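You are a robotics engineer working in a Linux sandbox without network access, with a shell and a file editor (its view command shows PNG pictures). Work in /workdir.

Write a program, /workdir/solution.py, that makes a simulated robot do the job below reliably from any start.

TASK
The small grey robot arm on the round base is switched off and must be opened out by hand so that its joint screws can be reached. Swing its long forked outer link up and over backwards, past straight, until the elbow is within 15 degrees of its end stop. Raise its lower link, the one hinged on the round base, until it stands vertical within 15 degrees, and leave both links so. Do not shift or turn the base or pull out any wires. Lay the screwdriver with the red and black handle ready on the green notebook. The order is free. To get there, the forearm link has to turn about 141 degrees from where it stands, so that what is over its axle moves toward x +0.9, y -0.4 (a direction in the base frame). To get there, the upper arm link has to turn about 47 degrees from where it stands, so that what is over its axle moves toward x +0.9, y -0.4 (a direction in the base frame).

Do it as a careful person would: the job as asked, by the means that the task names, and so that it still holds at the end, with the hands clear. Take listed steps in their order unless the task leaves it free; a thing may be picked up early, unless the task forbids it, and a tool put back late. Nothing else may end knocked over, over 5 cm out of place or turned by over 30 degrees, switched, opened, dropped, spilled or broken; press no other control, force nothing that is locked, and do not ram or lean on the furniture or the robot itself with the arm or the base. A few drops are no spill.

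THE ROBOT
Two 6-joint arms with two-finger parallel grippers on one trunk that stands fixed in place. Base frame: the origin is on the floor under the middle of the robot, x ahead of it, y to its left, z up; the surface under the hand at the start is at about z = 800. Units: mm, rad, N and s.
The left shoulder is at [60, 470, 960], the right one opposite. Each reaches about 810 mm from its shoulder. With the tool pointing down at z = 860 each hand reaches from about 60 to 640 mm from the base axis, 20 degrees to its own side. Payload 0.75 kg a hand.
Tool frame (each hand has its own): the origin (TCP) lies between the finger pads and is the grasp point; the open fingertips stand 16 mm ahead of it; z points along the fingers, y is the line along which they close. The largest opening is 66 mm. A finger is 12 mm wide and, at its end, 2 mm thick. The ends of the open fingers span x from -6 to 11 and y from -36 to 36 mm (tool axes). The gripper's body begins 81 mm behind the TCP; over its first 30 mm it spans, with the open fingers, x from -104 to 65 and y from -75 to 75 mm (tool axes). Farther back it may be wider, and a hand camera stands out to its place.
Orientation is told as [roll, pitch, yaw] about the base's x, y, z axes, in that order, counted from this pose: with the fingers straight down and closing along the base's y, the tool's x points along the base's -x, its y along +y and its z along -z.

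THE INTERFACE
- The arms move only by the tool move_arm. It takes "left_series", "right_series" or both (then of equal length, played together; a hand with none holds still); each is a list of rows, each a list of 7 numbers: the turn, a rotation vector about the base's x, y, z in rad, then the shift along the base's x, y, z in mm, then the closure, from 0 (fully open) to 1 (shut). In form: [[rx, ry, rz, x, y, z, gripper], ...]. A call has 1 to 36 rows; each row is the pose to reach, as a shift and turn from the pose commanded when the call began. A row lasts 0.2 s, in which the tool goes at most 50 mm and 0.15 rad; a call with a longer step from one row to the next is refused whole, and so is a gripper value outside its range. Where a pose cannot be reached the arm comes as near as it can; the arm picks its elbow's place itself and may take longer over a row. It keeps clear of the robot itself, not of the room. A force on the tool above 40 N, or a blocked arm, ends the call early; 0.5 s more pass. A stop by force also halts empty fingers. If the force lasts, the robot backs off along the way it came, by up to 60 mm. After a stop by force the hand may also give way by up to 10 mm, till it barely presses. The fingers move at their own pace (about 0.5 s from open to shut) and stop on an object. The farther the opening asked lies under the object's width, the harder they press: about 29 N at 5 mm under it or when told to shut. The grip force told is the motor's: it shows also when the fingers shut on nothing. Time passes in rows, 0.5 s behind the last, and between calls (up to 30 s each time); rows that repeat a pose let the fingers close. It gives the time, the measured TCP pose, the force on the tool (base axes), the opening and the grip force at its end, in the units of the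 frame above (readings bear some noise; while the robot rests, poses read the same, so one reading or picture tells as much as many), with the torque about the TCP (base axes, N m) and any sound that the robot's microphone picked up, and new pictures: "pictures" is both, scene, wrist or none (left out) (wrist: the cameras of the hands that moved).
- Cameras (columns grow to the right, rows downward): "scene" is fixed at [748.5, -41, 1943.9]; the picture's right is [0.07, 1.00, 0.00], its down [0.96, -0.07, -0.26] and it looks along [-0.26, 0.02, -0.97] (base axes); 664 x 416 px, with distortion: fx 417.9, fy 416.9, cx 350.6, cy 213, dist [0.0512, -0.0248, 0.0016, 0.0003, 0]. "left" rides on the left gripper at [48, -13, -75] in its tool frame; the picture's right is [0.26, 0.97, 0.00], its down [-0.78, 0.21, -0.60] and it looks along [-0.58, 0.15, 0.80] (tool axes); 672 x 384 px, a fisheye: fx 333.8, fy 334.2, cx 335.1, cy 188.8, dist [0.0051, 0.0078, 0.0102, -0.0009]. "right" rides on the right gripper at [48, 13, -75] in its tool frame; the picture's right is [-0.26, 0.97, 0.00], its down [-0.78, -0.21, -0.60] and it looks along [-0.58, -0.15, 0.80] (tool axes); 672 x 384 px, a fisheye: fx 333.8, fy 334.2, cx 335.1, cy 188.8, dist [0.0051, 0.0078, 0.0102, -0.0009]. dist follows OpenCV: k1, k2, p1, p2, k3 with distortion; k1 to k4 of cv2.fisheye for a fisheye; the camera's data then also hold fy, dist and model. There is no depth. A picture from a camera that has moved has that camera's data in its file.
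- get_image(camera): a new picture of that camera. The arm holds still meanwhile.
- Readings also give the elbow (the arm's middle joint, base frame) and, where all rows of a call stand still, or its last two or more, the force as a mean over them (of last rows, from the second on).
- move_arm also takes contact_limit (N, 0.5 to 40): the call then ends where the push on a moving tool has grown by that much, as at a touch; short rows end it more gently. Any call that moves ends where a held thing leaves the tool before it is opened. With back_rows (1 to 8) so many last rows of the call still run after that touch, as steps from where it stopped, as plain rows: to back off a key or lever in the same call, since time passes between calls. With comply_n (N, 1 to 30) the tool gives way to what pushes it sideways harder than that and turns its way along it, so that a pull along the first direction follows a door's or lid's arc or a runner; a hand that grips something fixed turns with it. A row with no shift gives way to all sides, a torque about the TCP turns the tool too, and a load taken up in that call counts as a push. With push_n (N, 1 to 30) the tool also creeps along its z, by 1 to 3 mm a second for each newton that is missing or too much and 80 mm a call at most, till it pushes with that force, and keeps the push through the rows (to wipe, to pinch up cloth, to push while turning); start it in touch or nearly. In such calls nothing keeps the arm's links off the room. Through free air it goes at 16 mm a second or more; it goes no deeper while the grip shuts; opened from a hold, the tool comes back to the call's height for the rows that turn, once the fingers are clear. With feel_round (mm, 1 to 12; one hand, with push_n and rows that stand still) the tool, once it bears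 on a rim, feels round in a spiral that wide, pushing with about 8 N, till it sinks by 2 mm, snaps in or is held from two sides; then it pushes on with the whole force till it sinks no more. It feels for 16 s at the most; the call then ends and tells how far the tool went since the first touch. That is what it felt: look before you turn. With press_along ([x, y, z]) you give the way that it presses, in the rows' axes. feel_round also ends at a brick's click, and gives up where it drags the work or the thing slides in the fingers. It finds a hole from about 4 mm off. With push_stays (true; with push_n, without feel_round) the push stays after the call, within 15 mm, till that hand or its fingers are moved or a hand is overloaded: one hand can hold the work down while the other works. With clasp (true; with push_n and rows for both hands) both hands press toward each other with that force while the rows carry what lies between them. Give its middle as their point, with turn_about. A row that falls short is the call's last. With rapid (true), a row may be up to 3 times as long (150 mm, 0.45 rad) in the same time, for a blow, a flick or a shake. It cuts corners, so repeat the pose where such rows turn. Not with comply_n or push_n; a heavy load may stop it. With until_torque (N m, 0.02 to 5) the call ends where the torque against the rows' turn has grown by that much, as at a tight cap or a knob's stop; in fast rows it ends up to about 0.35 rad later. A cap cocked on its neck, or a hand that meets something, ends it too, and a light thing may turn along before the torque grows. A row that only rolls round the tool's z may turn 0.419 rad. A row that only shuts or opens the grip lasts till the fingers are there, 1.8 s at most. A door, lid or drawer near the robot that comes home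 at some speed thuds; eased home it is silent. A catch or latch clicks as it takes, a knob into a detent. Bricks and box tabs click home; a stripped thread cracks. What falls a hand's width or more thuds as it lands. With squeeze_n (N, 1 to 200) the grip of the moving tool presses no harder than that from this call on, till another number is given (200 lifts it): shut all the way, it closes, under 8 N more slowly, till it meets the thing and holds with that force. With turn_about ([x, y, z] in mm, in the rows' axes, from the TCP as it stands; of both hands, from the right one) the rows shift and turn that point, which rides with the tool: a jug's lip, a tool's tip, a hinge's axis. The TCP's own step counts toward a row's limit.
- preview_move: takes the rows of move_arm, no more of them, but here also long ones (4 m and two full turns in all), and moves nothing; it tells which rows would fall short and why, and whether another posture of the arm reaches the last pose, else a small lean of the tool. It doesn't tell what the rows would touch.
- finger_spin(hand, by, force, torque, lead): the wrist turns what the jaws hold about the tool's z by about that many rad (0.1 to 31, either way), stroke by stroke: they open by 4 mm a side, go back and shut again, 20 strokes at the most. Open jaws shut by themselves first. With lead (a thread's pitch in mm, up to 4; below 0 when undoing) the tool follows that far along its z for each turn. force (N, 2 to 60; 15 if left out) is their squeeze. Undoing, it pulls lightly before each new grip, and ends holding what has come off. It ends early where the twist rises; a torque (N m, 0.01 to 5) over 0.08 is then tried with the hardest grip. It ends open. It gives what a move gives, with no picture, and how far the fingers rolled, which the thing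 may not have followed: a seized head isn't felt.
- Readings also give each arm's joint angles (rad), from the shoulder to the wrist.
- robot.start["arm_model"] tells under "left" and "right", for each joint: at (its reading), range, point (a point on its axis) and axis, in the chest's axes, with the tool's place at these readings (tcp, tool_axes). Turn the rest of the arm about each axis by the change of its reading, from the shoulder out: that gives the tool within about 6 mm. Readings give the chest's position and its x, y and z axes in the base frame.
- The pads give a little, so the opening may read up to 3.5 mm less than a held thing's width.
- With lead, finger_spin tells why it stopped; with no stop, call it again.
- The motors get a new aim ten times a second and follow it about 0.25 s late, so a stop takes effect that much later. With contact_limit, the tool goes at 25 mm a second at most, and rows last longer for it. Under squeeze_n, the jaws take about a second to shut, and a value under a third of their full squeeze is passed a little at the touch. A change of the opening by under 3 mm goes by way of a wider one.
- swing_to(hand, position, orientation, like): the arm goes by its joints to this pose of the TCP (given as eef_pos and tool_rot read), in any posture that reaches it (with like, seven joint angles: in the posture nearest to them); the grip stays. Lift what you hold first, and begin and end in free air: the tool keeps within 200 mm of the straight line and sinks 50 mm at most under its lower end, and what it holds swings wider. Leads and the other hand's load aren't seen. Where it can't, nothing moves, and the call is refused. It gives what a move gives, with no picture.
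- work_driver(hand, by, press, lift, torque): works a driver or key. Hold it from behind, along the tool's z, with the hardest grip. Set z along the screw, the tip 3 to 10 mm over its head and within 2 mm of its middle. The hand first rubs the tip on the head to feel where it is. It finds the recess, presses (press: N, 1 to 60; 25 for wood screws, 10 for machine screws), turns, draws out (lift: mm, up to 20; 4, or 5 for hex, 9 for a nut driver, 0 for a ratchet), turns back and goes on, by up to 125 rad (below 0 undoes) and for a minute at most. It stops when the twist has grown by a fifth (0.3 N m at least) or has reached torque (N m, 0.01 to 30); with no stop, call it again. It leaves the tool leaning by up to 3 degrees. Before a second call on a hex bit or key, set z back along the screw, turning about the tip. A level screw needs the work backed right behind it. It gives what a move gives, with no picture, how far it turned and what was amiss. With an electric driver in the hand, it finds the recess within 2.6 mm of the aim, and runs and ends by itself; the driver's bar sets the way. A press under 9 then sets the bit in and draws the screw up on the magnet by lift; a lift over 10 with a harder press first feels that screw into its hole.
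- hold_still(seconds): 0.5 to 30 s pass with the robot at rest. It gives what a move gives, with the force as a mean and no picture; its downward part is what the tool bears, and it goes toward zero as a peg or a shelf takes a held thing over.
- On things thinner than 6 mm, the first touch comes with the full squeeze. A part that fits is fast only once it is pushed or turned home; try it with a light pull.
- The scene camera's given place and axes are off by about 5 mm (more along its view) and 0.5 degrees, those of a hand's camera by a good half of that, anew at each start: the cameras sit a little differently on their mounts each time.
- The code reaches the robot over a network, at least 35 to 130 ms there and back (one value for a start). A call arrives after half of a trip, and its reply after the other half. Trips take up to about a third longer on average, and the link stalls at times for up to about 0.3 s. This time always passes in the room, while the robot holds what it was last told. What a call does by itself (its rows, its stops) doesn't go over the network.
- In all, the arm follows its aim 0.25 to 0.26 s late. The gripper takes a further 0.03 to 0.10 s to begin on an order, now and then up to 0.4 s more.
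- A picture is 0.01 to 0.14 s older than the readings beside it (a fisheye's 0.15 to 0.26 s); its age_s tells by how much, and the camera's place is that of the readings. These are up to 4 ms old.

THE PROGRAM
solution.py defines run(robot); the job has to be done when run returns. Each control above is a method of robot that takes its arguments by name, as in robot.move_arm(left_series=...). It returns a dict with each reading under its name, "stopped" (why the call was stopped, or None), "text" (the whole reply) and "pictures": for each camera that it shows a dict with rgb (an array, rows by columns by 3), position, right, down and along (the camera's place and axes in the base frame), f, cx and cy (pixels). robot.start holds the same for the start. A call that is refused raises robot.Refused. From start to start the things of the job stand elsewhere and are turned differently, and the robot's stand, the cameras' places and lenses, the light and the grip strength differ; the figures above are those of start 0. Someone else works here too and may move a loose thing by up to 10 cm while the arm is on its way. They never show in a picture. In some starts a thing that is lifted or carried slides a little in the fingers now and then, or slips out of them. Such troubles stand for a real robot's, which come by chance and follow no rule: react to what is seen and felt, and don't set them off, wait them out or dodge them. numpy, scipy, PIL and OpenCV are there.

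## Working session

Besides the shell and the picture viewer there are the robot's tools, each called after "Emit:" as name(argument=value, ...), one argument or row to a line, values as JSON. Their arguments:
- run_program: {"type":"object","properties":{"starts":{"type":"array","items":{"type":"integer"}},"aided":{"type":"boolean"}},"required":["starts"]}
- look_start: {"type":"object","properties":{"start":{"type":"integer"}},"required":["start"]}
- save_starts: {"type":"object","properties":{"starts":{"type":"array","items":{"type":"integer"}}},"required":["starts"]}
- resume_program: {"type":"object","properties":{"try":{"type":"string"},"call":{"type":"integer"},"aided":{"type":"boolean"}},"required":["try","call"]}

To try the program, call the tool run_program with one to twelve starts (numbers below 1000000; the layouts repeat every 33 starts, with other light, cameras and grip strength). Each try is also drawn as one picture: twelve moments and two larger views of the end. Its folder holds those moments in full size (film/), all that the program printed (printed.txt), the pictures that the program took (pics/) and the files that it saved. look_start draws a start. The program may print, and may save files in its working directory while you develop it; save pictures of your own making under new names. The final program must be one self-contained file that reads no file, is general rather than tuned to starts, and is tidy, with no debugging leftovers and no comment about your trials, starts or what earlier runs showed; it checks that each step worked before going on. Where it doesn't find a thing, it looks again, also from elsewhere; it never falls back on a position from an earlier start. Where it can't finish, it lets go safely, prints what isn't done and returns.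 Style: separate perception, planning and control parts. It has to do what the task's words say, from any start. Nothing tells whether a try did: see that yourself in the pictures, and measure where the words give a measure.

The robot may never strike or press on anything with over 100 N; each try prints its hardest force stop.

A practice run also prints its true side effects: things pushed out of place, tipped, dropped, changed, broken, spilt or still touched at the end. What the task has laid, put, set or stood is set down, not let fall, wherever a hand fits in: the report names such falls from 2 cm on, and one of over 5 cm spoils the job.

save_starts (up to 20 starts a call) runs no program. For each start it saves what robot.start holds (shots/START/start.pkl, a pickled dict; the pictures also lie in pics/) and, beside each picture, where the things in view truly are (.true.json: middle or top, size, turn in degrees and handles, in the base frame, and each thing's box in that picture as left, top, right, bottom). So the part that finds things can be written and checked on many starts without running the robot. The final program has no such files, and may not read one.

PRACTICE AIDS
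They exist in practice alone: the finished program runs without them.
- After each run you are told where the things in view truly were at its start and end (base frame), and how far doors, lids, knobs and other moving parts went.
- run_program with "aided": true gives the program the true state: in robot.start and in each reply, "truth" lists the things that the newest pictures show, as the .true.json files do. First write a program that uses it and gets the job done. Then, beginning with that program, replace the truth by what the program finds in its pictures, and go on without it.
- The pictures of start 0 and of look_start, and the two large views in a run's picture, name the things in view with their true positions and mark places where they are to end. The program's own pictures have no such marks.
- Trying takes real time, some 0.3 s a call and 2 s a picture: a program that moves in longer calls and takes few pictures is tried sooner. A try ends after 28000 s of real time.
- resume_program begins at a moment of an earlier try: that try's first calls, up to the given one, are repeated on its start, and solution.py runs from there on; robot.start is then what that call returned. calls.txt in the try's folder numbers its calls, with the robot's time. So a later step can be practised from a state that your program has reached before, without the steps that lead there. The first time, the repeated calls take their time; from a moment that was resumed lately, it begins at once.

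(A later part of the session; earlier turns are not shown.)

View /workdir/pics/v.png

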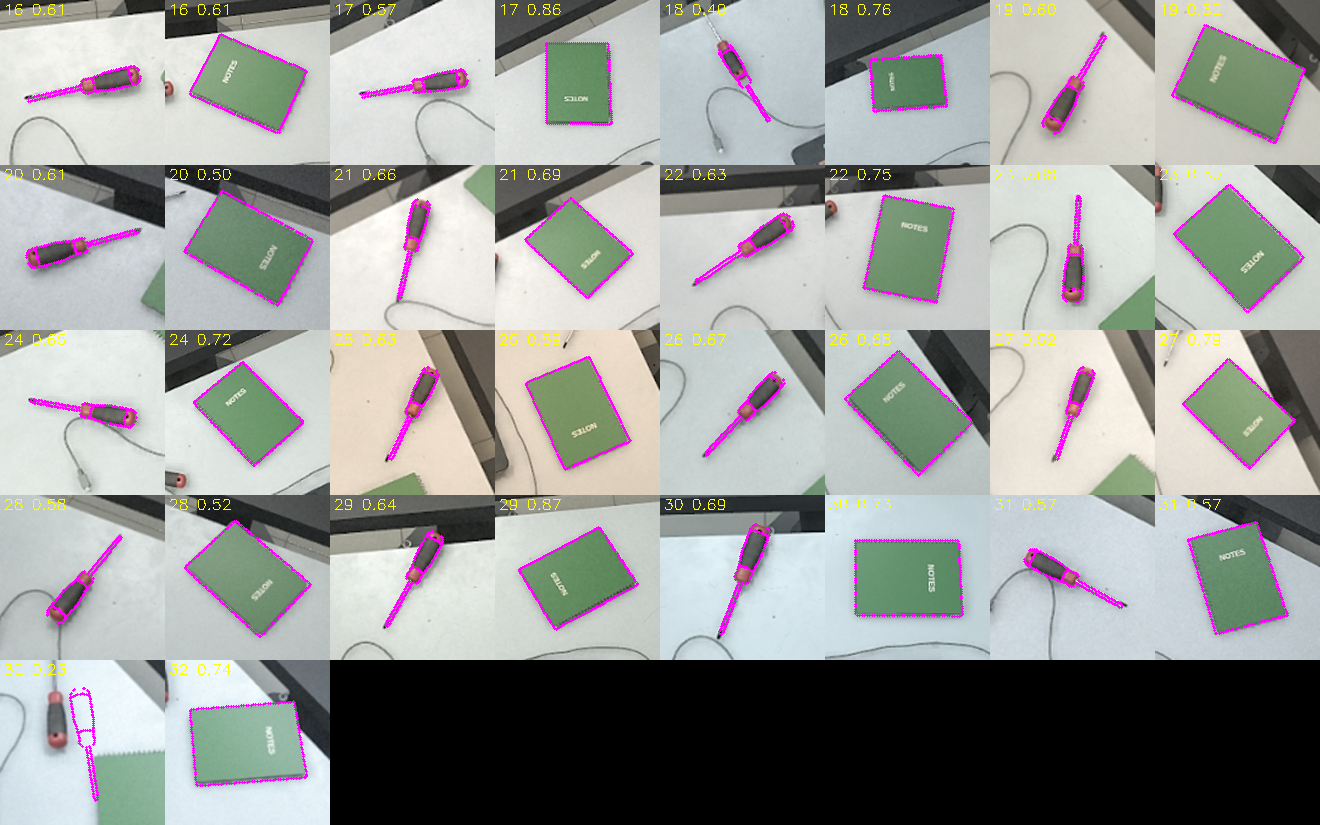

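```bash
cd /workdir/dev; ls -la; wc -l p*.py; cat p0_head.py p1_shapes.py
```

```text
total 23364
drwxr-xr-x 2 agent agent     4096 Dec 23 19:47 .
drwxr-xr-x 7 agent agent     4096 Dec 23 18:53 ..
-rw-r--r-- 1 agent agent 11623683 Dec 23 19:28 S.pkl
-rw-r--r-- 1 agent agent   107465 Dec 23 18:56 T.pkl
-rw-r--r-- 1 agent agent 11720803 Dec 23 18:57 ba.pkl
-rw-r--r-- 1 agent agent     1815 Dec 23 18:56 ba.py
-rw-r--r-- 1 agent agent     3777 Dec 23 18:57 ba2.py
-rw-r--r-- 1 agent agent     1402 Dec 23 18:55 cam.py
-rw-r--r-- 1 agent agent     1729 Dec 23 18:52 ctl0.py
-rw-r--r-- 1 agent agent     2295 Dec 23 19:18 ctl1.py
-rw-r--r-- 1 agent agent     1781 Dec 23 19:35 dbg.py
-rw-r--r-- 1 agent agent      767 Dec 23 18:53 ex1.py
-rw-r--r-- 1 agent agent      894 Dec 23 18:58 ex2.py
-rw-r--r-- 1 agent agent      534 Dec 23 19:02 ex3.py
-rw-r--r-- 1 agent agent     1937 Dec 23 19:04 ex4.py
-rw-r--r-- 1 agent agent     1862 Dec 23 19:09 ex5.py
-rw-r--r-- 1 agent agent     2581 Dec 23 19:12 ex6.py
-rw-r--r-- 1 agent agent     3134 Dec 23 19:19 ex7.py
-rw-r--r-- 1 agent agent      716 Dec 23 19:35 ex8.py
-rw-r--r-- 1 agent agent      311 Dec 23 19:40 ex9.py
-rw-r--r-- 1 agent agent      356 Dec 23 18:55 fm.py
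-rw-r--r-- 1 agent agent   258176 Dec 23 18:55 fmask.npy
-rw-r--r-- 1 agent agent     1744 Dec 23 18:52 kin.py
-rw-r--r-- 1 agent agent     1556 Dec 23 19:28 lib.py
-rw-r--r-- 1 agent agent      770 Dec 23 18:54 mont.py
-rw-r--r-- 1 agent agent     1031 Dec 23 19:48 o1
-rw-r--r-- 1 agent agent     1110 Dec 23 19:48 o2
-rw-r--r-- 1 agent agent     3308 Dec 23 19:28 p0_head.py
-rw-r--r-- 1 agent agent     7548 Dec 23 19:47 p1_shapes.py
-rw-r--r-- 1 agent agent    15271 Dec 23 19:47 p2_percept.py
-rw-r--r-- 1 agent agent     6786 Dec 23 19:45 p3_plan.py
-rw-r--r-- 1 agent agent     3430 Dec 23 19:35 p4_control.py
-rw-r--r-- 1 agent agent     3380 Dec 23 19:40 p5_job.py
-rw-r--r-- 1 agent agent     1204 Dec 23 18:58 rect.py
-rw-r--r-- 1 agent agent     5125 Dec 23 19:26 shapes.py
-rw-r--r-- 1 agent agent      612 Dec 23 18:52 t1.py
-rw-r--r-- 1 agent agent      776 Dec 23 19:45 t10.py
-rw-r--r-- 1 agent agent     1029 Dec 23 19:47 t11.py
-rw-r--r-- 1 agent agent      388 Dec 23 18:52 t2.py
-rw-r--r-- 1 agent agent     1406 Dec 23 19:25 t3.py
-rw-r--r-- 1 agent agent      964 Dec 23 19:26 t4.py
-rw-r--r-- 1 agent agent      640 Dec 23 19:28 t5.py
-rw-r--r-- 1 agent agent     3638 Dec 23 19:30 t6.py
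-rw-r--r-- 1 agent agent      967 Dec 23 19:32 t7.py
-rw-r--r-- 1 agent agent      652 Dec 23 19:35 t8.py
-rw-r--r-- 1 agent agent      630 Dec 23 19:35 t9.py
-rw-r--r-- 1 agent agent      160 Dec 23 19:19 var.py
-rw-r--r-- 1 agent agent      504 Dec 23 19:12 views.py
   98 p0_head.py
  173 p1_shapes.py
  284 p2_percept.py
  137 p3_plan.py
   84 p4_control.py
   80 p5_job.py
  856 total
"""Open out the small robot arm by hand and lay the screwdriver on the notebook.

Parts: geometry, shapes, perception, planning, control, job. Units: mm, rad, s.
"""
import cv2
import numpy as np
from scipy.spatial.transform import Rotation

TABLE = 800.0
UP = np.array([0.0, 0.0, 1.0])
DEG = np.pi / 180


class Trouble(Exception):
    """A step could not be done."""


# -------------------------------------------------------------- geometry

def unit(vector):
    vector = np.asarray(vector, float)
    return vector / np.linalg.norm(vector)


def rotm(vector):
    return cv2.Rodrigues(np.asarray(vector, float))[0]


def rotv(matrix):
    return Rotation.from_matrix(matrix).as_rotvec()


def upright(matrix):
    """The rotation nearest to a rounded matrix."""
    return Rotation.from_matrix(matrix).as_matrix()


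def frame(z, y):
    z = unit(z)
    y = unit(y - z * (y @ z))
    return np.column_stack([np.cross(y, z), y, z])


def level(angle):
    return np.array([np.cos(angle), np.sin(angle), 0.0])


def wrap(angle, period=2 * np.pi):
    return (angle + period / 2) % period - period / 2


class Chain:
    """Forward and inverse kinematics of one arm, and its camera's place on the tool."""

    JOINTS = [0, 1, 3, 4, 5, 6]

    def __init__(self, start, side):
        model, chest = start['arm_model'][side], np.array(start['chest position'])
        self.side = side
        self.zero = np.array(model['at'])[self.JOINTS]
        self.limits = np.array(model['range'])[self.JOINTS]
        self.points = np.array(model['point'])[self.JOINTS] + chest
        self.axes = np.array([unit(model['axis'][i]) for i in self.JOINTS])
        self.tcp = np.array(model['tcp']) + chest
        self.tool = upright(np.array(model['tool_axes']).T)
        picture = start['pictures'][side]
        self.camera_place = (np.array(picture['position']) - self.tcp) @ self.tool
        self.camera_axes = self.tool.T @ upright(np.column_stack([picture[k] for k in ('right', 'down', 'along')]))

    def joints_in(self, reply):
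        return np.array(reply[self.side + '_joint angles'])[self.JOINTS]

    def links(self, joints):
        turn, shift, points, axes = np.eye(3), np.zeros(3), [], []
        for point, axis, angle in zip(self.points, self.axes, joints - self.zero):
            points.append(turn @ point + shift)
            axes.append(turn @ axis)
            step = rotm(axis * angle)
            turn, shift = turn @ step, turn @ (point - step @ point) + shift
        return turn @ self.tcp + shift, turn @ self.tool, np.array(points), np.array(axes)

    def pose(self, joints):
        return self.links(joints)[:2]

    def solve(self, place, axes, seed):
        """Joint angles near seed for a tool pose, or None."""
        joints = np.array(seed, float)
        for _ in range(60):
            tcp, tool, points, hinges = self.links(joints)
            error = np.r_[place - tcp, 200 * rotv(axes @ tool.T)]
            if np.linalg.norm(error) < 0.2:
                return joints
            jacobian = np.vstack([np.cross(hinges, tcp - points).T, 200 * hinges.T])
            step = np.linalg.solve(jacobian.T @ jacobian + 25 * np.eye(6), jacobian.T @ error)
            joints = np.clip(joints + step * min(1, 0.4 / np.abs(step).max()), *self.limits.T)
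        return None


# ---------------------------------------------------------------- shapes

class Prism:
    """A convex outline in a part's x-y plane, drawn out from z0 to z1.

    `seams` numbers the outline's sides that lie inside a neighbouring prism.
    """

    def __init__(self, outline, z0, z1, seams=(), weight=1.0, spacing=4.0):
        corners = np.array(outline, float)
        sides = np.roll(corners, -1, 0) - corners
        lengths = np.linalg.norm(sides, axis=1)
        along = sides / lengths[:, None]
        normals = np.c_[along[:, 1], -along[:, 0], np.zeros(len(along))]
        self.normals = np.vstack([normals, -UP, UP])
        self.offsets = np.r_[(normals[:, :2] * corners).sum(1), -z0, z1]
        self.weight = weight
        count, rows = len(corners), []
        for i in set(range(count)) - set(seams):
            for t in spread(lengths[i], spacing):
                for z, cap in ((z0, count), (z1, count + 1)):
                    rows.append([*(corners[i] + t * along[i]), z, *along[i], 0, i, cap])
            if z1 - z0 > spacing and (i - 1) % count not in seams:
                for t in spread(z1 - z0, spacing):
                    rows.append([*corners[i], z0 + t, 0, 0, 1, i, (i - 1) % count])
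        rows = np.array(rows)
        self.points, self.tangents, self.faces = rows[:, :3], rows[:, 3:6], rows[:, 6:].astype(int)

    def contour(self, eye):
        """Which of the edge points lie on the prism's outline as seen from eye."""
        facing = self.normals @ eye > self.offsets
        return facing[self.faces[:, 0]] != facing[self.faces[:, 1]]

    def hides(self, eye, points):
        room = self.offsets - 0.3 - self.normals @ eye
        rate = (points - eye) @ self.normals.T
        with np.errstate(divide='ignore', invalid='ignore'):
            cut = room / rate
        enter = np.where(rate < 0, cut, 0).max(1)
        leave = np.where(rate > 0, cut, 1).min(1)
        return enter < np.minimum(leave, 1)


class Lathe:
    """A profile (x, radius) turned about a part's x axis; `rings` are the x of its colour borders."""

    weight = 1.0

    def __init__(self, profile, rings, spacing=3.0):
        profile = np.array(profile, float)
        turns = np.arange(0, 360, 5) * DEG
        out = np.c_[np.zeros(len(turns)), np.cos(turns), np.sin(turns)]
        axis = np.array([1.0, 0, 0])
        rows = []
        for a, b in zip(profile, profile[1:]):
            dx, dr = unit(b - a)
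            for t in spread(np.linalg.norm(b - a), spacing):
                x, radius = a + t * np.array([dx, dr])
                rows.append(np.c_[x * axis + radius * out, dx * axis + dr * out, dx * out - dr * axis])
        self.line_count = len(rows) * len(turns)
        for x in rings:
            rows.append(np.c_[x * axis + np.interp(x, *profile.T) * out, np.cross(axis, out), out][::3])
        self.points, self.tangents, self.normals = np.hsplit(np.vstack(rows), 3)
        self.turn_count = len(turns)

    def contour(self, eye):
        facing = ((eye - self.points) * self.normals).sum(1) / np.linalg.norm(eye - self.points, axis=1)
        circles = facing[:self.line_count].reshape(-1, self.turn_count) > 0
        return np.r_[(circles != np.roll(circles, 1, 1)).ravel(), facing[self.line_count:] > 0.3]

    def hides(self, eye, points):
        return np.zeros(len(points), bool)


def spread(length, spacing):
    count = max(1, round(length / spacing))
    return (np.arange(count) + 0.5) * length / count


def arc(x, radius, start, end, count):
    return [(x + radius * np.cos(t), radius * np.sin(t)) for t in np.radians(np.linspace(start, end, count))]


def disc(radius):
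    return arc(0, radius, 0, 350, 36)


def rectangle(x0, x1, y0, y1):
    return [(x0, y0), (x1, y0), (x1, y1), (x0, y1)]


UPPER_LENGTH = 117.5
SHOULDER = np.array([19.0, -4.5, 65.0])
FORK_SIDE = 18.5
BASE_PRISMS = [Prism(disc(56), 0, 48), Prism(disc(61.7), 48, 51),
               Prism(rectangle(-12, 28, -25, 55), 52, 76, weight=0)]
UPPER_PRISMS = [Prism(arc(UPPER_LENGTH, 12, -90, 90, 7) + arc(0, 12, 90, 270, 7), z - 1, z + 1)
                for z in (-21.8, 25.4)]
FORK_PRISMS = [Prism(outline, z - 1, z + 1, seams) for z in (-FORK_SIDE, FORK_SIDE) for outline, seams in (
    ([(18.5, -8.6), (18.5, 8.6), (9, 12.1)] + arc(-32.6, 12.1, 90, 270, 7) + [(9, -12.1)], [0]),
    (rectangle(18.5, 72.4, -8.6, 8.6), [1, 3]),
    ([(72.4, 8.6), (72.4, -8.6), (80.3, -12.1), (133.4, -12.1), (133.4, 12.1), (80.3, 12.1)], [0]))]
FORK_PRISMS.append(Prism(rectangle(-30, 9.5, -9.5, 9.5), -16, 17.5, weight=0.5))

# The screwdriver's origin is the place on its handle at which it is gripped.
DRIVER_BUTT, DRIVER_TIP, DRIVER_RADIUS = -56.0, 145.0, 16.0
DRIVER_MIDDLE = (DRIVER_BUTT + DRIVER_TIP) / 2
DRIVER_SHAPES = [Lathe([(-56, 4), (-54.5, 10), (-51.5, 14), (-47, 16.2), (-5, 16.3), (5, 15.4), (15, 13.7), (25.5, 12.2),
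                        (32, 11.8), (40, 12.7), (45, 12), (48, 9), (49, 3), (141, 3), (145, 1)], [-39.5, 25.5])]
BOOK_SIZE = np.array([210.0, 155.0])
BOOK_HEIGHT = 13.0
BOOK_PRISMS = [Prism(rectangle(-105, 105, -77.5, 77.5), 0, BOOK_HEIGHT, spacing=5.0)]


def link_axes(heading, elevation):
    """Columns: along the link, the way it is to swing, its hinge axis."""
    back = np.array([np.cos(heading), np.sin(heading), 0])
    along = -back * np.cos(elevation) + UP * np.sin(elevation)
    ahead = back * np.sin(elevation) + UP * np.cos(elevation)
    return np.column_stack([along, ahead, np.cross(along, ahead)])


def elbow_place(pose):
    x, y, heading, upper, _ = pose
    shoulder = np.array([x, y, TABLE]) + rotm(heading * UP) @ SHOULDER
    return shoulder + UPPER_LENGTH * link_axes(heading, upper)[:, 0]


def small_arm_parts(pose):
    """pose: x, y of the base's middle, heading, elevation of the upper arm, bend of the elbow."""
    x, y, heading, upper, bend = pose
    foot, turn = np.array([x, y, TABLE]), rotm(heading * UP)
    return [(BASE_PRISMS, turn, foot),
            (UPPER_PRISMS, link_axes(heading, upper), foot + turn @ SHOULDER),
            (FORK_PRISMS, link_axes(heading, upper + bend), elbow_place(pose))]


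def driver_parts(pose):
    """pose: x, y, yaw toward the tip, z, dip of the tip."""
    x, y, yaw, z, dip = pose
    return [(DRIVER_SHAPES, rotm(yaw * UP) @ rotm([0, dip, 0]), np.array([x, y, z]))]


def book_parts(pose):
    """pose: x, y, yaw of the long side."""
    return [(BOOK_PRISMS, rotm(pose[2] * UP), np.array([*pose[:2], TABLE]))]


def visible_edges(parts, eye):
    """Edge points that show from eye: part number, point and tangent in that part, weight."""
    found = []
    for number, (prisms, axes, origin) in enumerate(parts):
        for prism in prisms:
            if prism.weight:
                on = prism.contour((eye - origin) @ axes)
                points = prism.points[on]
                found.append(np.c_[np.full(len(points), number), points, prism.tangents[on],
                                   np.full(len(points), prism.weight), points @ axes.T + origin])
    found = np.vstack(found)
    for prisms, axes, origin in parts:
        for prism in prisms:
            found = found[~prism.hides((eye - origin) @ axes, (found[:, 8:] - origin) @ axes)]
    return found[:, 0].astype(int), found[:, 1:4], found[:, 4:7], found[:, 7]


def placed(parts, numbers, points):
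    axes = np.array([part[1] for part in parts])[numbers]
    return np.einsum('nij,nj->ni', axes, points) + np.array([part[2] for part in parts])[numbers]


MODELS = {'arm': small_arm_parts, 'driver': driver_parts, 'book': book_parts}
```

```bash
cd /workdir/dev; cat p2_percept.py
```

```text
# ------------------------------------------------------------ perception

BINS = 12
FINGER_OUTLINES = [[(233, 147), (243, 170), (210, 384), (0, 384), (0, 300), (12, 262), (35, 251), (85, 250)],
                   [(439, 97), (620, 132), (672, 118), (672, 384), (553, 384), (441, 125)]]


def sample(image, pixels):
    pixels = np.asarray(pixels, np.float32)
    flat = cv2.remap(image, pixels.reshape(-1, pixels.shape[-2], 2), None, cv2.INTER_LINEAR)
    return flat.reshape(pixels.shape[:-1] + image.shape[2:])


class View:
    """One picture with its lens, its edges and, for a hand's camera, the joint angles."""

    def __init__(self, picture, chain=None, joints=None):
        self.chain, self.joints = chain, joints
        self.source = chain.side if chain else 'scene'
        self.rgb = np.asarray(picture['rgb'])
        self.place = np.array(picture['position'], float)
        self.axes = upright(np.column_stack([picture[k] for k in ('right', 'down', 'along')]))
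        self.focal = np.array([picture['f'], picture.get('fy', picture['f'])])
        self.centre = np.array([picture['cx'], picture['cy']])
        self.dist = np.array(picture.get('dist', np.zeros(5)), float)
        self.fisheye = picture.get('model') == 'fisheye'
        self.free = np.pad(np.ones(np.subtract(self.rgb.shape[:2], 6), np.float32), 3)
        if chain:
            for outline in FINGER_OUTLINES:
                outline = np.array([(x if chain.side == 'right' else 671 - x, y) for x, y in outline], np.int32)
                cv2.fillPoly(self.free, [outline], 0)
                cv2.polylines(self.free, [outline], True, 0, 22)
        self._find_edges()

    def _find_edges(self):
        tones = cv2.GaussianBlur(np.log(self.rgb.astype(np.float32) + 20), (0, 0), 0.8)
        self.gx, self.gy = (cv2.Sobel(tones, -1, dx, dy, scale=1 / 8) for dx, dy in ((1, 0), (0, 1)))
        xx, xy, yy = ((a * b).mean(2) for a, b in ((self.gx, self.gx), (self.gx, self.gy), (self.gy, self.gy)))
        size = np.sqrt(np.hypot(xx - yy, 2 * xy))
        self.faint = 0.012 + 2 * np.percentile(size, 30)
        strength = size ** 2 / (size ** 2 + self.faint ** 2) * self.free
        angle = 0.5 * np.arctan2(2 * xy, xx - yy)
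        maps = np.array([cv2.GaussianBlur(strength * np.cos(angle - k * np.pi / BINS) ** 12, (0, 0), 2.0)[::2, ::2]
                         for k in range(BINS)])
        self.oriented = maps - maps.mean(0)

    def pixels(self, local):
        if self.fisheye:
            radius = np.hypot(local[..., 0], local[..., 1]) + 1e-9
            angle = np.arctan2(radius, local[..., 2])
            scale = angle * np.polyval([*self.dist[3::-1], 1], np.minimum(angle, 1.4) ** 2) / radius
            return local[..., :2] * scale[..., None] * self.focal + self.centre
        x, y = local[..., 0] / local[..., 2], local[..., 1] / local[..., 2]
        k1, k2, p1, p2, k3 = self.dist
        r2 = np.minimum(x * x + y * y, 1.5)
        scale = 1 + r2 * (k1 + r2 * (k2 + r2 * k3))
        bent = [x * scale + 2 * p1 * x * y + p2 * (r2 + 2 * x * x), y * scale + p1 * (r2 + 2 * y * y) + 2 * p2 * x * y]
        return np.stack(bent, -1) * self.focal + self.centre

    def camera(self, error):
        """The camera's true place and axes, given the errors of its mount and of the joints."""
        if not self.chain:
            return self.place + error[3:6], self.axes @ rotm(error[:3])
        tcp, tool = self.chain.pose(self.joints + error[6:])
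        return tcp + tool @ (self.chain.camera_place + error[3:6]), tool @ self.chain.camera_axes @ rotm(error[:3])

    def best_shift(self, pixels, normals, weights, reach):
        """The shift, within reach, that lays an outline best on the picture's edges, and its score."""
        half = int(reach // 2) + 1
        maps = np.pad(self.oriented, ((0, 0), (2 * half, 2 * half), (2 * half, 2 * half)))
        bins = np.round(np.arctan2(normals[:, 1], normals[:, 0]) * BINS / np.pi).astype(int) % BINS
        corners = np.round(pixels / 2).astype(int) + half
        size = 2 * half + 1
        scores = np.zeros((size, size), np.float32)
        for k, (x, y), weight in zip(bins, corners, weights):
            if 0 <= x <= maps.shape[2] - size and 0 <= y <= maps.shape[1] - size:
                scores += weight * maps[k, y:y + size, x:x + size]
        y, x = np.unravel_index(scores.argmax(), scores.shape)
        return 2.0 * (np.array([x, y]) - half), scores[y, x] / weights.sum()

    def nearest_edges(self, pixels, normals, reach):
        """For each outline point: how far along its normal an edge lies, and how clear it is (0 to 1)."""
        steps = np.arange(-2 * reach, 2 * reach + 0.1, 0.5)
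        spots = pixels[:, None] + steps[:, None] * normals[:, None]
        gx, gy = sample(self.gx, spots), sample(self.gy, spots)
        nx, ny = normals[:, None, None, 0], normals[:, None, None, 1]
        across, along = ((gx * nx + gy * ny) ** 2).mean(2), ((gx * ny - gy * nx) ** 2).mean(2)
        clear = across / (across + 6 * along + self.faint ** 2) * sample(self.free, spots)
        left, middle, right = across[:, :-2], across[:, 1:-1], across[:, 2:]
        peaks = clear[:, 1:-1] * ((middle >= left) & (middle > right))
        best = np.arange(len(pixels)), (peaks * np.exp(-0.5 * (steps[1:-1] / reach) ** 2)).argmax(1)
        curve = np.minimum(left[best] - 2 * middle[best] + right[best], -1e-12)
        return steps[1:-1][best[1]] + np.clip(0.25 * (left[best] - right[best]) / curve, -0.25, 0.25), peaks[best]


class Belief:
    """A joint Gaussian estimate of the things' poses and of the cameras' and joints' errors."""

    def __init__(self):
        self.mean, self.cov, self.slots = np.zeros(0), np.zeros((0, 0)), {}
        self.reset('scene', np.zeros(6), [0.5 * DEG] * 3 + [5, 5, 8])
        for side in ('left', 'right'):
            self.reset(side, np.zeros(12), [0.3 * DEG] * 3 + [2.5] * 3 + [1.2 * DEG, 0.6 * DEG, 0.6 * DEG] + [3 * DEG] * 3)

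    def __getitem__(self, name):
        return self.mean[self.slots[name]].copy()

    def copy(self):
        other = Belief()
        other.take(self)
        return other

    def take(self, other):
        self.mean, self.cov, self.slots = other.mean.copy(), other.cov.copy(), dict(other.slots)

    def reset(self, name, mean, sigma):
        if name not in self.slots:
            self.slots[name] = np.arange(len(mean)) + len(self.mean)
            self.mean, self.cov = np.r_[self.mean, mean], np.pad(self.cov, (0, len(mean)))
        slots = self.slots[name]
        self.cov[slots], self.cov[:, slots] = 0, 0
        self.loosen(name, sigma, mean)

    def loosen(self, name, sigma, mean=None):
        slots = self.slots[name]
        self.cov[slots, slots] += np.square(sigma)
        if mean is not None:
            self.mean[slots] = mean

    def adopt(self, slots, mean, cov):
        gain = np.linalg.solve(self.cov[np.ix_(slots, slots)], self.cov[slots]).T
        self.mean = self.mean + gain @ (mean - self.mean[slots])
        self.cov = self.cov + gain @ (cov - self.cov[np.ix_(slots, slots)]) @ gain.T


class Match:
    """Lays a thing's edge model on one view.

    The state holds the thing's pose, the camera's errors and a small error of this view alone.
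    """

    JITTER = np.array([0.3 * DEG] * 3 + [1.5] * 3)
    NOISE = 2.5

    def __init__(self, belief, view, name):
        self.belief, self.view, self.parts = belief, view, MODELS[name]
        self.slots = np.r_[belief.slots[name], belief.slots[view.source]]
        self.count = len(belief.slots[name])
        self.prior = np.r_[belief.mean[self.slots], np.zeros(6)]
        self.cov = np.pad(belief.cov[np.ix_(self.slots, self.slots)], (0, 6))
        self.cov[-6:, -6:] = np.diag((self.JITTER * (1 if view.chain else 0.1)) ** 2)
        self.information = np.linalg.inv(self.cov)
        self.state, self.posterior, self.support = self.prior, self.cov, 0.0

    def camera(self, state):
        place, axes = self.view.camera(state[self.count:-6])
        return place + state[-3:], axes @ rotm(state[-6:-3])

    def project(self, state, numbers, points):
        place, axes = self.camera(state)
        return self.view.pixels((placed(self.parts(state[:self.count]), numbers, points) - place) @ axes)

    def outline(self, state):
        numbers, points, tangents, weights = visible_edges(self.parts(state[:self.count]), self.camera(state)[0])
        pixels = self.project(state, numbers, points)
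        along = self.project(state, numbers, points + tangents) - pixels
        lengths = np.linalg.norm(along, axis=1) + 1e-9
        normals = along[:, ::-1] * [1, -1] / lengths[:, None]
        return numbers, points, pixels, normals, weights * np.minimum(lengths / np.median(lengths), 1)

    def jacobian(self, state, numbers, points):
        steps = 1e-3 * np.sqrt(np.diag(self.cov))
        pixels = self.project(state, numbers, points)
        return np.stack([(self.project(state + step, numbers, points) - pixels) / step.sum()
                         for step in np.diag(steps)], -1)

    def correct(self, state, jacobian, errors, weights):
        weighted = jacobian.T * weights / self.NOISE ** 2
        cov = np.linalg.inv(weighted @ jacobian + self.information)
        return state + cov @ (weighted @ errors + self.information @ (self.prior - state)), cov

    def refine(self, state):
        for reach in (5, 4, 3, 2.5, 2, 1.5, 1.5, 1.5):
            numbers, points, pixels, normals, weights = self.outline(state)
            errors, clear = self.view.nearest_edges(pixels, normals, reach)
            jacobian = np.einsum('ni,nij->nj', normals, self.jacobian(state, numbers, points))
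            agree = clear / (1 + (errors / (0.7 * reach)) ** 2)
            state, cov = self.correct(state, jacobian, errors, weights * agree)
        shown = weights @ sample(self.view.free, pixels[None])[0]
        return state, cov, weights @ agree / max(shown, 0.4 * weights.sum())

    def surprise(self, state):
        return (state - self.prior) @ self.information @ (state - self.prior)

    def search(self, tries=60, keep=4):
        """Tries poses drawn from the belief, slides each over the picture and refines the best."""
        numbers, points, *_ = self.outline(self.prior)
        slide = self.jacobian(self.prior, numbers, points).mean(0)
        scatter = slide @ self.cov @ slide.T
        gain = self.cov @ slide.T @ np.linalg.inv(scatter)
        reach = min(4 + 3 * np.sqrt(np.linalg.eigvalsh(scatter)[-1]), 110)
        draws = np.random.default_rng(0).standard_normal((tries, len(self.prior))) @ np.linalg.cholesky(self.cov).T
        draws[0] = 0
        guesses = []
        for draw in draws:
            state = self.prior + draw - gain @ slide @ draw
            _, _, pixels, normals, weights = self.outline(state)
            shift, score = self.view.best_shift(pixels, normals, weights, reach)
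            guesses.append((score, state, shift))
        results = []
        for _, state, shift in sorted(guesses, key=lambda guess: -guess[0])[:keep]:
            numbers, points, pixels, _, _ = self.outline(state)
            for _ in range(3):
                errors = (pixels + shift - self.project(state, numbers, points)).ravel()
                jacobian = self.jacobian(state, numbers, points).reshape(len(errors), -1)
                state, _ = self.correct(state, jacobian, errors, np.full(len(errors), 0.3))
            results.append(self.refine(state))
        self.state, self.posterior, self.support = max(results, key=lambda r: r[2] - 0.003 * self.surprise(r[0]))
        return self

    def adopt(self):
        self.belief.adopt(self.slots, self.state[:-6], self.posterior[:-6, :-6])


class TableMap:
    """A view drawn onto the table from above, as maps of red, green, dark and pale, each 0 to 1."""

    CELL = 3.0
    CORNER = np.array([120.0, -600.0])
    SHAPE = (180, 400)

    def __init__(self, belief, view):
        place, axes = view.camera(belief[view.source])
        cells = np.moveaxis(np.indices(self.SHAPE), 0, -1) * self.CELL + self.CORNER
        pixels = view.pixels((np.dstack([cells, np.full(self.SHAPE, TABLE + 15)]) - place) @ axes)
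        seen = sample(view.free, pixels) > 0.99
        rgb = sample(cv2.GaussianBlur(view.rgb, (0, 0), 0.6), pixels).astype(np.float32)
        light = rgb.mean(2)
        white = np.median(rgb[seen & (light >= np.percentile(light[seen], 60))], axis=0) if seen.any() else 255
        red, green, blue = np.moveaxis(rgb / np.maximum(white, 1), -1, 0).astype(np.float32)
        total = red + green + blue + 0.15
        self.red = np.clip(((red - np.maximum(green, blue)) / total - 0.04) / 0.12, 0, 1) * seen
        self.green = np.clip(((green - np.maximum(red, blue)) / total - 0.025) / 0.04, 0, 1) * seen
        plain = (1 - self.red) * (1 - self.green) * seen
        self.pale = np.clip((green - 0.5) / 0.15, 0, 1) * plain
        self.dark = plain - self.pale

    def _means(self, layer, yaw, *boxes):
        """For every cell, the layer's mean over boxes (x0, x1, y0, y1) laid there at this yaw."""
        half = int(np.hypot(*np.abs(boxes).reshape(-1, 2, 2).max((0, 2))) / self.CELL) + 2
        x, y = np.moveaxis((np.moveaxis(np.indices((2 * half + 1,) * 2), 0, -1) - half) * self.CELL
                           @ rotm(yaw * UP)[:2, :2], -1, 0)
        kernel = sum(np.clip(np.minimum.reduce([x - x0, x1 - x, y - y0, y1 - y]) / self.CELL + 0.5, 0, 1)
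                     for x0, x1, y0, y1 in boxes)
        return cv2.filter2D(layer, -1, (kernel / kernel.sum()).astype(np.float32), borderType=cv2.BORDER_CONSTANT)

    def _best(self, score_at, yaws):
        scores = np.array([score_at(yaw) for yaw in yaws])
        k, *cell = np.unravel_index(scores.argmax(), scores.shape)
        return np.r_[self.CORNER + self.CELL * np.array(cell), yaws[k]], scores.max()

    def find_driver(self):
        """Red cap, black grip and red collar in a row: x, y, yaw and a score up to 1."""
        def score_at(yaw):
            parts = [self._means(self.red, yaw, (-52, -43, -9, 9)), self._means(self.red, yaw, (29, 46, -8, 8)),
                     self._means(self.dark, yaw, (-33, 19, -9, 9))]
            beside = self._means(self.pale + self.green, yaw, (20, 50, 18, 26), (20, 50, -26, -18))
            shaft = (self._means(self.pale + self.green, yaw, (55, 140, 7, 13), (55, 140, -13, -7))
                     - self._means(self.pale + self.green, yaw, (55, 140, -2, 2)))
            return 0.45 * np.minimum.reduce(parts) + 0.1 * sum(parts) + 0.1 * beside + 0.15 * shaft
        return self._best(score_at, np.arange(0, 360, 6) * DEG)

    def find_book(self):
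        """A green rectangle, which dark things may partly hide: x, y, yaw and the share of it that shows."""
        x, y = BOOK_SIZE / 2
        return self._best(lambda yaw: self._means(self.green - self.pale, yaw, (-x, x, -y, y)), np.arange(0, 180, 3) * DEG)

    def share(self, layer, pose, box):
        """The layer's mean over a box laid at pose (x, y, yaw)."""
        spots = np.moveaxis(np.mgrid[box[0]:box[1]:self.CELL, box[2]:box[3]:self.CELL], 0, -1)
        cells = (spots @ rotm(pose[2] * UP)[:2, :2].T + pose[:2] - self.CORNER) / self.CELL
        return sample(layer, cells[..., ::-1]).mean()
```

```bash
cd /workdir/dev; cat p3_plan.py p4_control.py p5_job.py dbg.py
```

```text
# -------------------------------------------------------------- planning

WRIST_BEHIND = 200.0
WRIST_REACH = 586.0
END_STOP = 45.2 * DEG
HALF_RAISED = 66 * DEG
VERTICAL = 88 * DEG
HAND_POINTS = np.array([(2, 36, 16), (2, -36, 16), (0, 75, -81), (0, -75, -81), (0, 75, -111), (0, -75, -111),
                        (65, 0, -75), (65, 0, -125), (-104, 0, -81), (-104, 0, -125),
                        (40, 0, -200), (-40, 0, -200), (0, 40, -200), (0, -40, -200)], float)


def posture(chain, place, axes, seed=None):
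    """Joint angles for a tool pose, well clear of the limits and of a stretched wrist; else None."""
    wrist = place - WRIST_BEHIND * axes[:, 2] - chain.points[1]
    if np.linalg.norm(wrist) > WRIST_REACH + 5:
        return None
    seeds = [[np.arctan2(wrist[1], wrist[0]), 0.6, 1.1, twist, 1.2, roll] for twist in (0, 1.5) for roll in (0, -2, 2)]
    for seed in seeds if seed is None else [seed]:
        joints = chain.solve(place, axes, seed)
        if joints is not None and joints[4] > 0.15 and (np.abs(joints - chain.limits.T) > 0.12).all():
            return joints
    return None


def parking(chain):
    return np.array([0.0, -0.3, 1.45, 0.0, 1.9, 0.0])


def clearance(chain, joints, arm):
    """The hand's distance from the things on the table and from the room in which the small arm swings."""
    tcp, tool = chain.pose(joints)
    points = tcp + HAND_POINTS @ tool.T
    back, aside, height = ((points - [*arm[:2], TABLE]) @ rotm(arm[2] * UP)).T
    swing = np.maximum.reduce([-45 - aside, -200 - back, height - 330])
    wiring = np.maximum(-65 - back, height - 65)
    return min(swing.min(), wiring.min(), height.min() - 35)


def route(chain, start, goal, arm):
    """Waypoints in joint space that keep the hand clear on its way."""
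    def drawn_in(joints):
        tcp, tool = chain.pose(joints)
        tcp = tcp - 100 * level(joints[0]) + UP * max(0, min(120, TABLE + 300 - tcp[2]))
        return posture(chain, tcp, tool, joints)

    needed = min(25, clearance(chain, start, arm) - 5, clearance(chain, goal, arm) - 5)
    first, last, home = drawn_in(start), drawn_in(goal), parking(chain)
    for vias in ([], [first], [last], [first, last], [first, home], [home, last], [home], [first, home, last]):
        if all(via is not None for via in vias):
            stops = [start, *vias, goal]
            if all(clearance(chain, joints, arm) >= needed
                   for a, b in zip(stops, stops[1:]) for joints in np.linspace(a, b, 20)):
                return stops[1:]
    raise Trouble('no free way for the %s hand' % chain.side)


def viewing_pose(chain, target, azimuth, dip, distance):
    """The tool pose at which the hand's camera looks at target."""
    along = level(azimuth) * np.cos(dip) - UP * np.sin(dip)
    right = level(azimuth + np.pi / 2)
    axes = np.column_stack([right, np.cross(along, right), along]) @ chain.camera_axes.T
    return target - distance * along - axes @ chain.camera_place, axes


def small_arm_views(chain, arm):
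    """Postures from which the small arm is seen whole, the best first."""
    middle = placed(small_arm_parts(arm), [0, 1, 2], [(0, 0, 0), (UPPER_LENGTH, 0, 0), (110, 0, 0)]).mean(0)
    views = [posture(chain, *viewing_pose(chain, middle, arm[2] + azimuth * DEG, dip * DEG, distance))
             for azimuth, dip, distance in ((40, 38, 330), (72, 25, 320), (58, 15, 360), (50, 30, 400))]
    return [joints for joints in views if joints is not None and clearance(chain, joints, arm) > 20]


class Stroke:
    """One push on the edge of the fork's near plate, with the tool lying along the hinge axis.

    While the fork hangs low, a pad of the open hand lifts it. From there on the back of the shut
    fingers pushes: their slope keeps the turntable from turning. At the elbow's stop the same
    push raises the upper arm, and the fingers slide inward, which presses the base to the table.
    The last part, near the end of the hand's reach, is pushed on the fork's narrow waist.
    """

    DEPTH = 22.0
    STAND_OFF = 110.0

    def __init__(self, chain, arm):
        self.chain, self.arm = chain, arm
        upper, bend = arm[3:]
        self.shut = upper + bend > 20 * DEG
        self.waist = upper > HALF_RAISED - 6 * DEG and bend > END_STOP - 6 * DEG
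        if not self.shut:
            self.angles = [(upper, b) for b in np.arange(bend - 11 * DEG, 44 * DEG - upper, 4 * DEG)]
        else:
            last = max(upper, VERTICAL if self.waist else HALF_RAISED)
            self.angles = [(upper, b) for b in np.arange(bend - (16 if self.waist else 10) * DEG, END_STOP, 3.5 * DEG)]
            self.angles += [(a, END_STOP) for a in np.linspace(upper, last, 1 + round((last - upper) / (2 * DEG)))]

    def tool_pose(self, angles, gap=0.0, back=0.0):
        arm = np.r_[self.arm[:3], angles]
        elevation = sum(angles)
        along, ahead, hinge = link_axes(arm[2], elevation).T
        if self.shut:
            radius = (np.interp(angles[0], [self.arm[3], VERTICAL], [61, 46]) if self.waist else
                      np.interp(angles[0], [43 * DEG, HALF_RAISED], [114, 96]))
            aim = hinge + ahead * np.interp(elevation, [30 * DEG, 85 * DEG], [0.2, 0.08])
            touch = np.array([2.5, 7.5, 16 - self.DEPTH])
        else:
            radius = 103
            aim = hinge + along * np.interp(elevation, [-53 * DEG, -17 * DEG, 10 * DEG], [0.46, 0.18, 0])
            touch = np.array([2.5, -33, 16 - self.DEPTH])
        half_width = 8.6 if self.waist else 12.1
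        edge = elbow_place(arm) + radius * along - (half_width + gap) * ahead - FORK_SIDE * hinge
        for slant in np.arange(0, 1.2, 0.01):
            axes = frame(aim + slant * (level(arm[2]) + 0.2 * UP), ahead)
            place = edge - axes @ touch
            if np.linalg.norm(place - WRIST_BEHIND * axes[:, 2] - self.chain.points[1]) < WRIST_REACH:
                break
        return place - back * axes[:, 2], axes

    def postures(self):
        """Joint angles for the way in, the push and the way out."""
        first, last = self.angles[0], self.angles[-1]
        way_in = [self.tool_pose(first, 0, back) for back in (self.STAND_OFF, 75, 50, 35, 22, 10, 0)]
        push = [self.tool_pose(angles) for angles in self.angles]
        way_out = [self.tool_pose(last, gap, back) for gap, back in
                   ((5, 0), (11, 0), (11, 15), (11, 35), (11, 70), (11, self.STAND_OFF))]
        joints, legs = None, []
        for poses in (way_in, push, way_out):
            legs.append([])
            for pose in poses:
                joints = posture(self.chain, *pose, joints)
                if joints is None:
                    raise Trouble('the small arm is out of reach')
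                legs[-1].append(joints)
        return legs


# --------------------------------------------------------------- control

class Blocked(Trouble):
    """A move was stopped by a force."""


class Hand:
    """Moves one arm in joint space, and makes up for its joints' offsets, sag and friction."""

    FRICTION_LAG = np.array([0.004, 0.021, 0.007, 0.004, 0.005, 0.004])

    def __init__(self, robot, belief, side):
        self.robot, self.belief, self.side = robot, belief, side
        self.chain = Chain(robot.start, side)
        self.reply = robot.start
        self.command = self.readings
        self.sag = np.zeros(6)
        self.closure = 0.0

    @property
    def readings(self):
        return self.chain.joints_in(self.reply)

    @property
    def joints(self):
        return self.readings + self.belief[self.side][6:]

    @property
    def gap(self):
        return self.reply[self.side + '_finger_gap']

    def pose(self):
        return self.chain.pose(self.joints)

    def _send(self, goal, row_length=30.0, **options):
        count = 1 + int(np.abs(goal - self.command).max() / 0.14)
        while True:
            path = np.linspace(self.command, goal, count + 1)
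            poses = [self.chain.pose(joints) for joints in path]
            if all(np.linalg.norm(b[0] - a[0]) < row_length and np.linalg.norm(rotv(b[1] @ a[1].T)) < 0.12
                   for a, b in zip(poses, poses[1:])):
                break
            count += 1 + count // 8
        for first in range(0, count, 36):
            origin, *rest = poses[first:first + 37]
            rows = [[*rotv(axes @ origin[1].T).tolist(), *(place - origin[0]).tolist(), self.closure]
                    for place, axes in rest]
            self.reply = self.robot.move_arm(**{self.side + '_series': rows}, **options)
            self.command = path[first + len(rest)]
            if self.reply['stopped']:
                self.command, self.sag = self.readings, np.zeros(6)
                raise Blocked(self.reply['stopped'])

    def step(self, joints, row_length=30.0):
        before = self.readings
        goal = joints - self.belief[self.side][6:]
        lead = self.FRICTION_LAG * np.clip((goal - before) / 0.004, -1, 1)
        self._send(np.clip(goal - self.sag + lead, *(self.chain.limits + [0.01, -0.01]).T), row_length)
        error, travel = self.readings - self.command, self.readings - before
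        moved = np.abs(travel) > 0.004
        self.sag = np.where(moved, self.sag + 0.7 * (error + self.FRICTION_LAG * np.sign(travel) - self.sag),
                            np.clip(self.sag, error - self.FRICTION_LAG, error + self.FRICTION_LAG))
        self.sag -= 0.003 * np.sign(goal - before) * (~moved & (np.abs(goal - before) > 0.005))

    def settle(self, joints, tolerance=3.0, tries=3, row_length=30.0):
        for _ in range(tries):
            self.step(joints, row_length)
            if np.linalg.norm(self.pose()[0] - self.chain.pose(joints)[0]) < tolerance:
                break

    def travel(self, goal):
        for joints in route(self.chain, self.joints, goal, self.belief['arm']):
            self.settle(joints, 8, 2)

    def grip(self, closure):
        if closure != self.closure:
            self.closure = closure
            self._send(self.command)

    def look(self):
        self.reply = self.robot.hold_still(seconds=0.5)
        return View(self.robot.get_image(camera=self.side)['pictures'][self.side], self.chain, self.readings)


# ------------------------------------------------------------------- job

FOUND = 0.40


def best_match(belief, view, name, guesses, tries=40):
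    """The best of the matches that start from each (mean, sigma) in guesses; it stops at a clear one."""
    best = None
    for mean, sigma in guesses:
        trial = belief.copy()
        trial.loosen(name, sigma, mean)
        match = Match(trial, view, name).search(tries, 1 + tries // 12)
        if best is None or match.support > best.support:
            best = match
        if best.support > FOUND + 0.08:
            break
    note('match', name, view.source, best)
    if best.support < FOUND:
        return False
    best.adopt()
    belief.take(best.belief)
    return True


class Job:
    def __init__(self, robot):
        self.robot, self.belief = robot, Belief()
        self.hands = {side: Hand(robot, self.belief, side) for side in ('right', 'left')}

    def scene(self):
        return View(self.robot.get_image(camera='scene')['pictures']['scene'])

    def find_small_arm(self):
        hand = self.hands['right']
        told = [np.arctan2(-0.4, 0.9), (90 - 47) * DEG, END_STOP - 141 * DEG]
        guesses = [([x, y, *told], [35, 35, 6 * DEG, 4 * DEG, 4 * DEG]) for x in (760, 620) for y in range(-560, 1, 140)]
        self.belief.reset('arm', guesses[0][0], [1, 1, DEG, DEG, DEG])
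        if not (best_match(self.belief, self.scene(), 'arm', guesses, 10)
                or best_match(self.belief, hand.look(), 'arm', guesses, 20)):
            raise Trouble('the small arm was not found')

    def measure_small_arm(self, angles=None, sigma=2 * DEG):
        hand = self.hands['right']
        arm = self.belief['arm']
        guesses = [(np.r_[arm[:3], a], [2, 2, 0.4 * sigma, sigma, sigma]) for a in angles or [arm[3:]]]
        if best_match(self.belief, hand.look(), 'arm', guesses):
            return
        guesses = [(mean, [15, 15, 6 * DEG, 6 * DEG, 6 * DEG]) for mean, _ in guesses]
        for joints in small_arm_views(hand.chain, guesses[0][0]):
            hand.travel(joints)
            if best_match(self.belief, hand.look(), 'arm', guesses, 80):
                return
        raise Trouble('the small arm was lost from sight')

    def open_small_arm(self):
        hand = self.hands['right']
        self.find_small_arm()
        for joints in small_arm_views(hand.chain, self.belief['arm'])[:2]:
            hand.travel(joints)
            self.measure_small_arm()
        for _ in range(5):
            upper, bend = self.belief['arm'][3:]
            if upper > VERTICAL - 7 * DEG and bend > END_STOP - 6 * DEG:
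                return
            hand.travel(Stroke(hand.chain, self.belief['arm']).postures()[0][0])
            self.measure_small_arm()
            stroke = Stroke(hand.chain, self.belief['arm'])
            way_in, push, way_out = stroke.postures()
            hand.grip(float(stroke.shut))
            for joints in way_in:
                hand.settle(joints, 3, 2)
            for i, joints in enumerate(push):
                hand.step(joints, 10)
                if stroke.angles[i][0] > 48 * DEG and (len(push) - 1 - i) % 3 == 0: note('push', np.degrees(stroke.angles[i]) + [0, 134.8], hand)
            for joints in way_out:
                hand.step(joints)
            hand.grip(0.0)
            self.measure_small_arm(stroke.angles[::-3], 4 * DEG)


import pickle
np.set_printoptions(suppress=True,precision=1,linewidth=170)
OUT=open('out.txt','w');TRUTH={};VIEWS=[]
class Spy:
    def __init__(s,r): s.r=r;s.start=r.start;s.Refused=r.Refused;s.n=0;TRUTH.update({t['name']:t for t in r.start.get('truth',[])})
    def __getattr__(s,k):
        def f(**kw):
            s.n+=1;r=getattr(s.r,k)(**kw)
            TRUTH.update({t['name']:dict(t,n=s.n) for t in r.get('truth',[])});TRUTH['n']=s.n
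            if 'short by' in r['text'] or r.get('stopped'): print(s.n,'!!',r.get('stopped'),[l[:200] for l in r['text'].split('\n') if 'short by' in l][:1],file=OUT)
            return r
        return f
def tr(name,*keys):
    t=TRUTH.get(name)
    if not t or t.get('n',0)!=TRUTH.get('n',0): return '-'
    return ' '.join(str(t.get(k)).replace('.0,',',').replace('.0]',']') for k in keys)
def armtruth(): return ' '.join([tr('upper arm link','now'),tr('forearm link','now'),tr('arm turntable','now'),tr('small robot arm','centre','yaw','tilt')])
def note(kind,*a):
    if kind=='match':
        name,src,m=a;p=m.state[:m.count].copy()
        if name=='arm': p=np.r_[p[:2],np.degrees(p[2:])+[0,0,134.8]];t=armtruth()
        else: p[2]=np.degrees(p[2]);t=tr('cross screwdriver' if name=='driver' else 'notebook','centre','yaw','tilt')
        print(TRUTH.get('n'),name,src,'%.2f'%m.support,p,'dq',np.degrees(m.state[m.count+6:-6]),'|',t,file=OUT)
        uv=m.outline(m.state)[2];im=m.view.rgb.copy()
        for u in uv[::2]: cv2.circle(im,tuple(int(x) for x in np.round(np.clip(u,-999,999))),0,(255,0,255),-1)
        cv2.imwrite('m%03d_%s_%s.png'%(TRUTH.get('n',0),name,src),im[...,::-1])
    elif kind=='push': print(TRUTH.get('n'),' push',a[0],armtruth(),file=OUT)
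    else: print(TRUTH.get('n'),kind,*a,file=OUT)
    OUT.flush()
```

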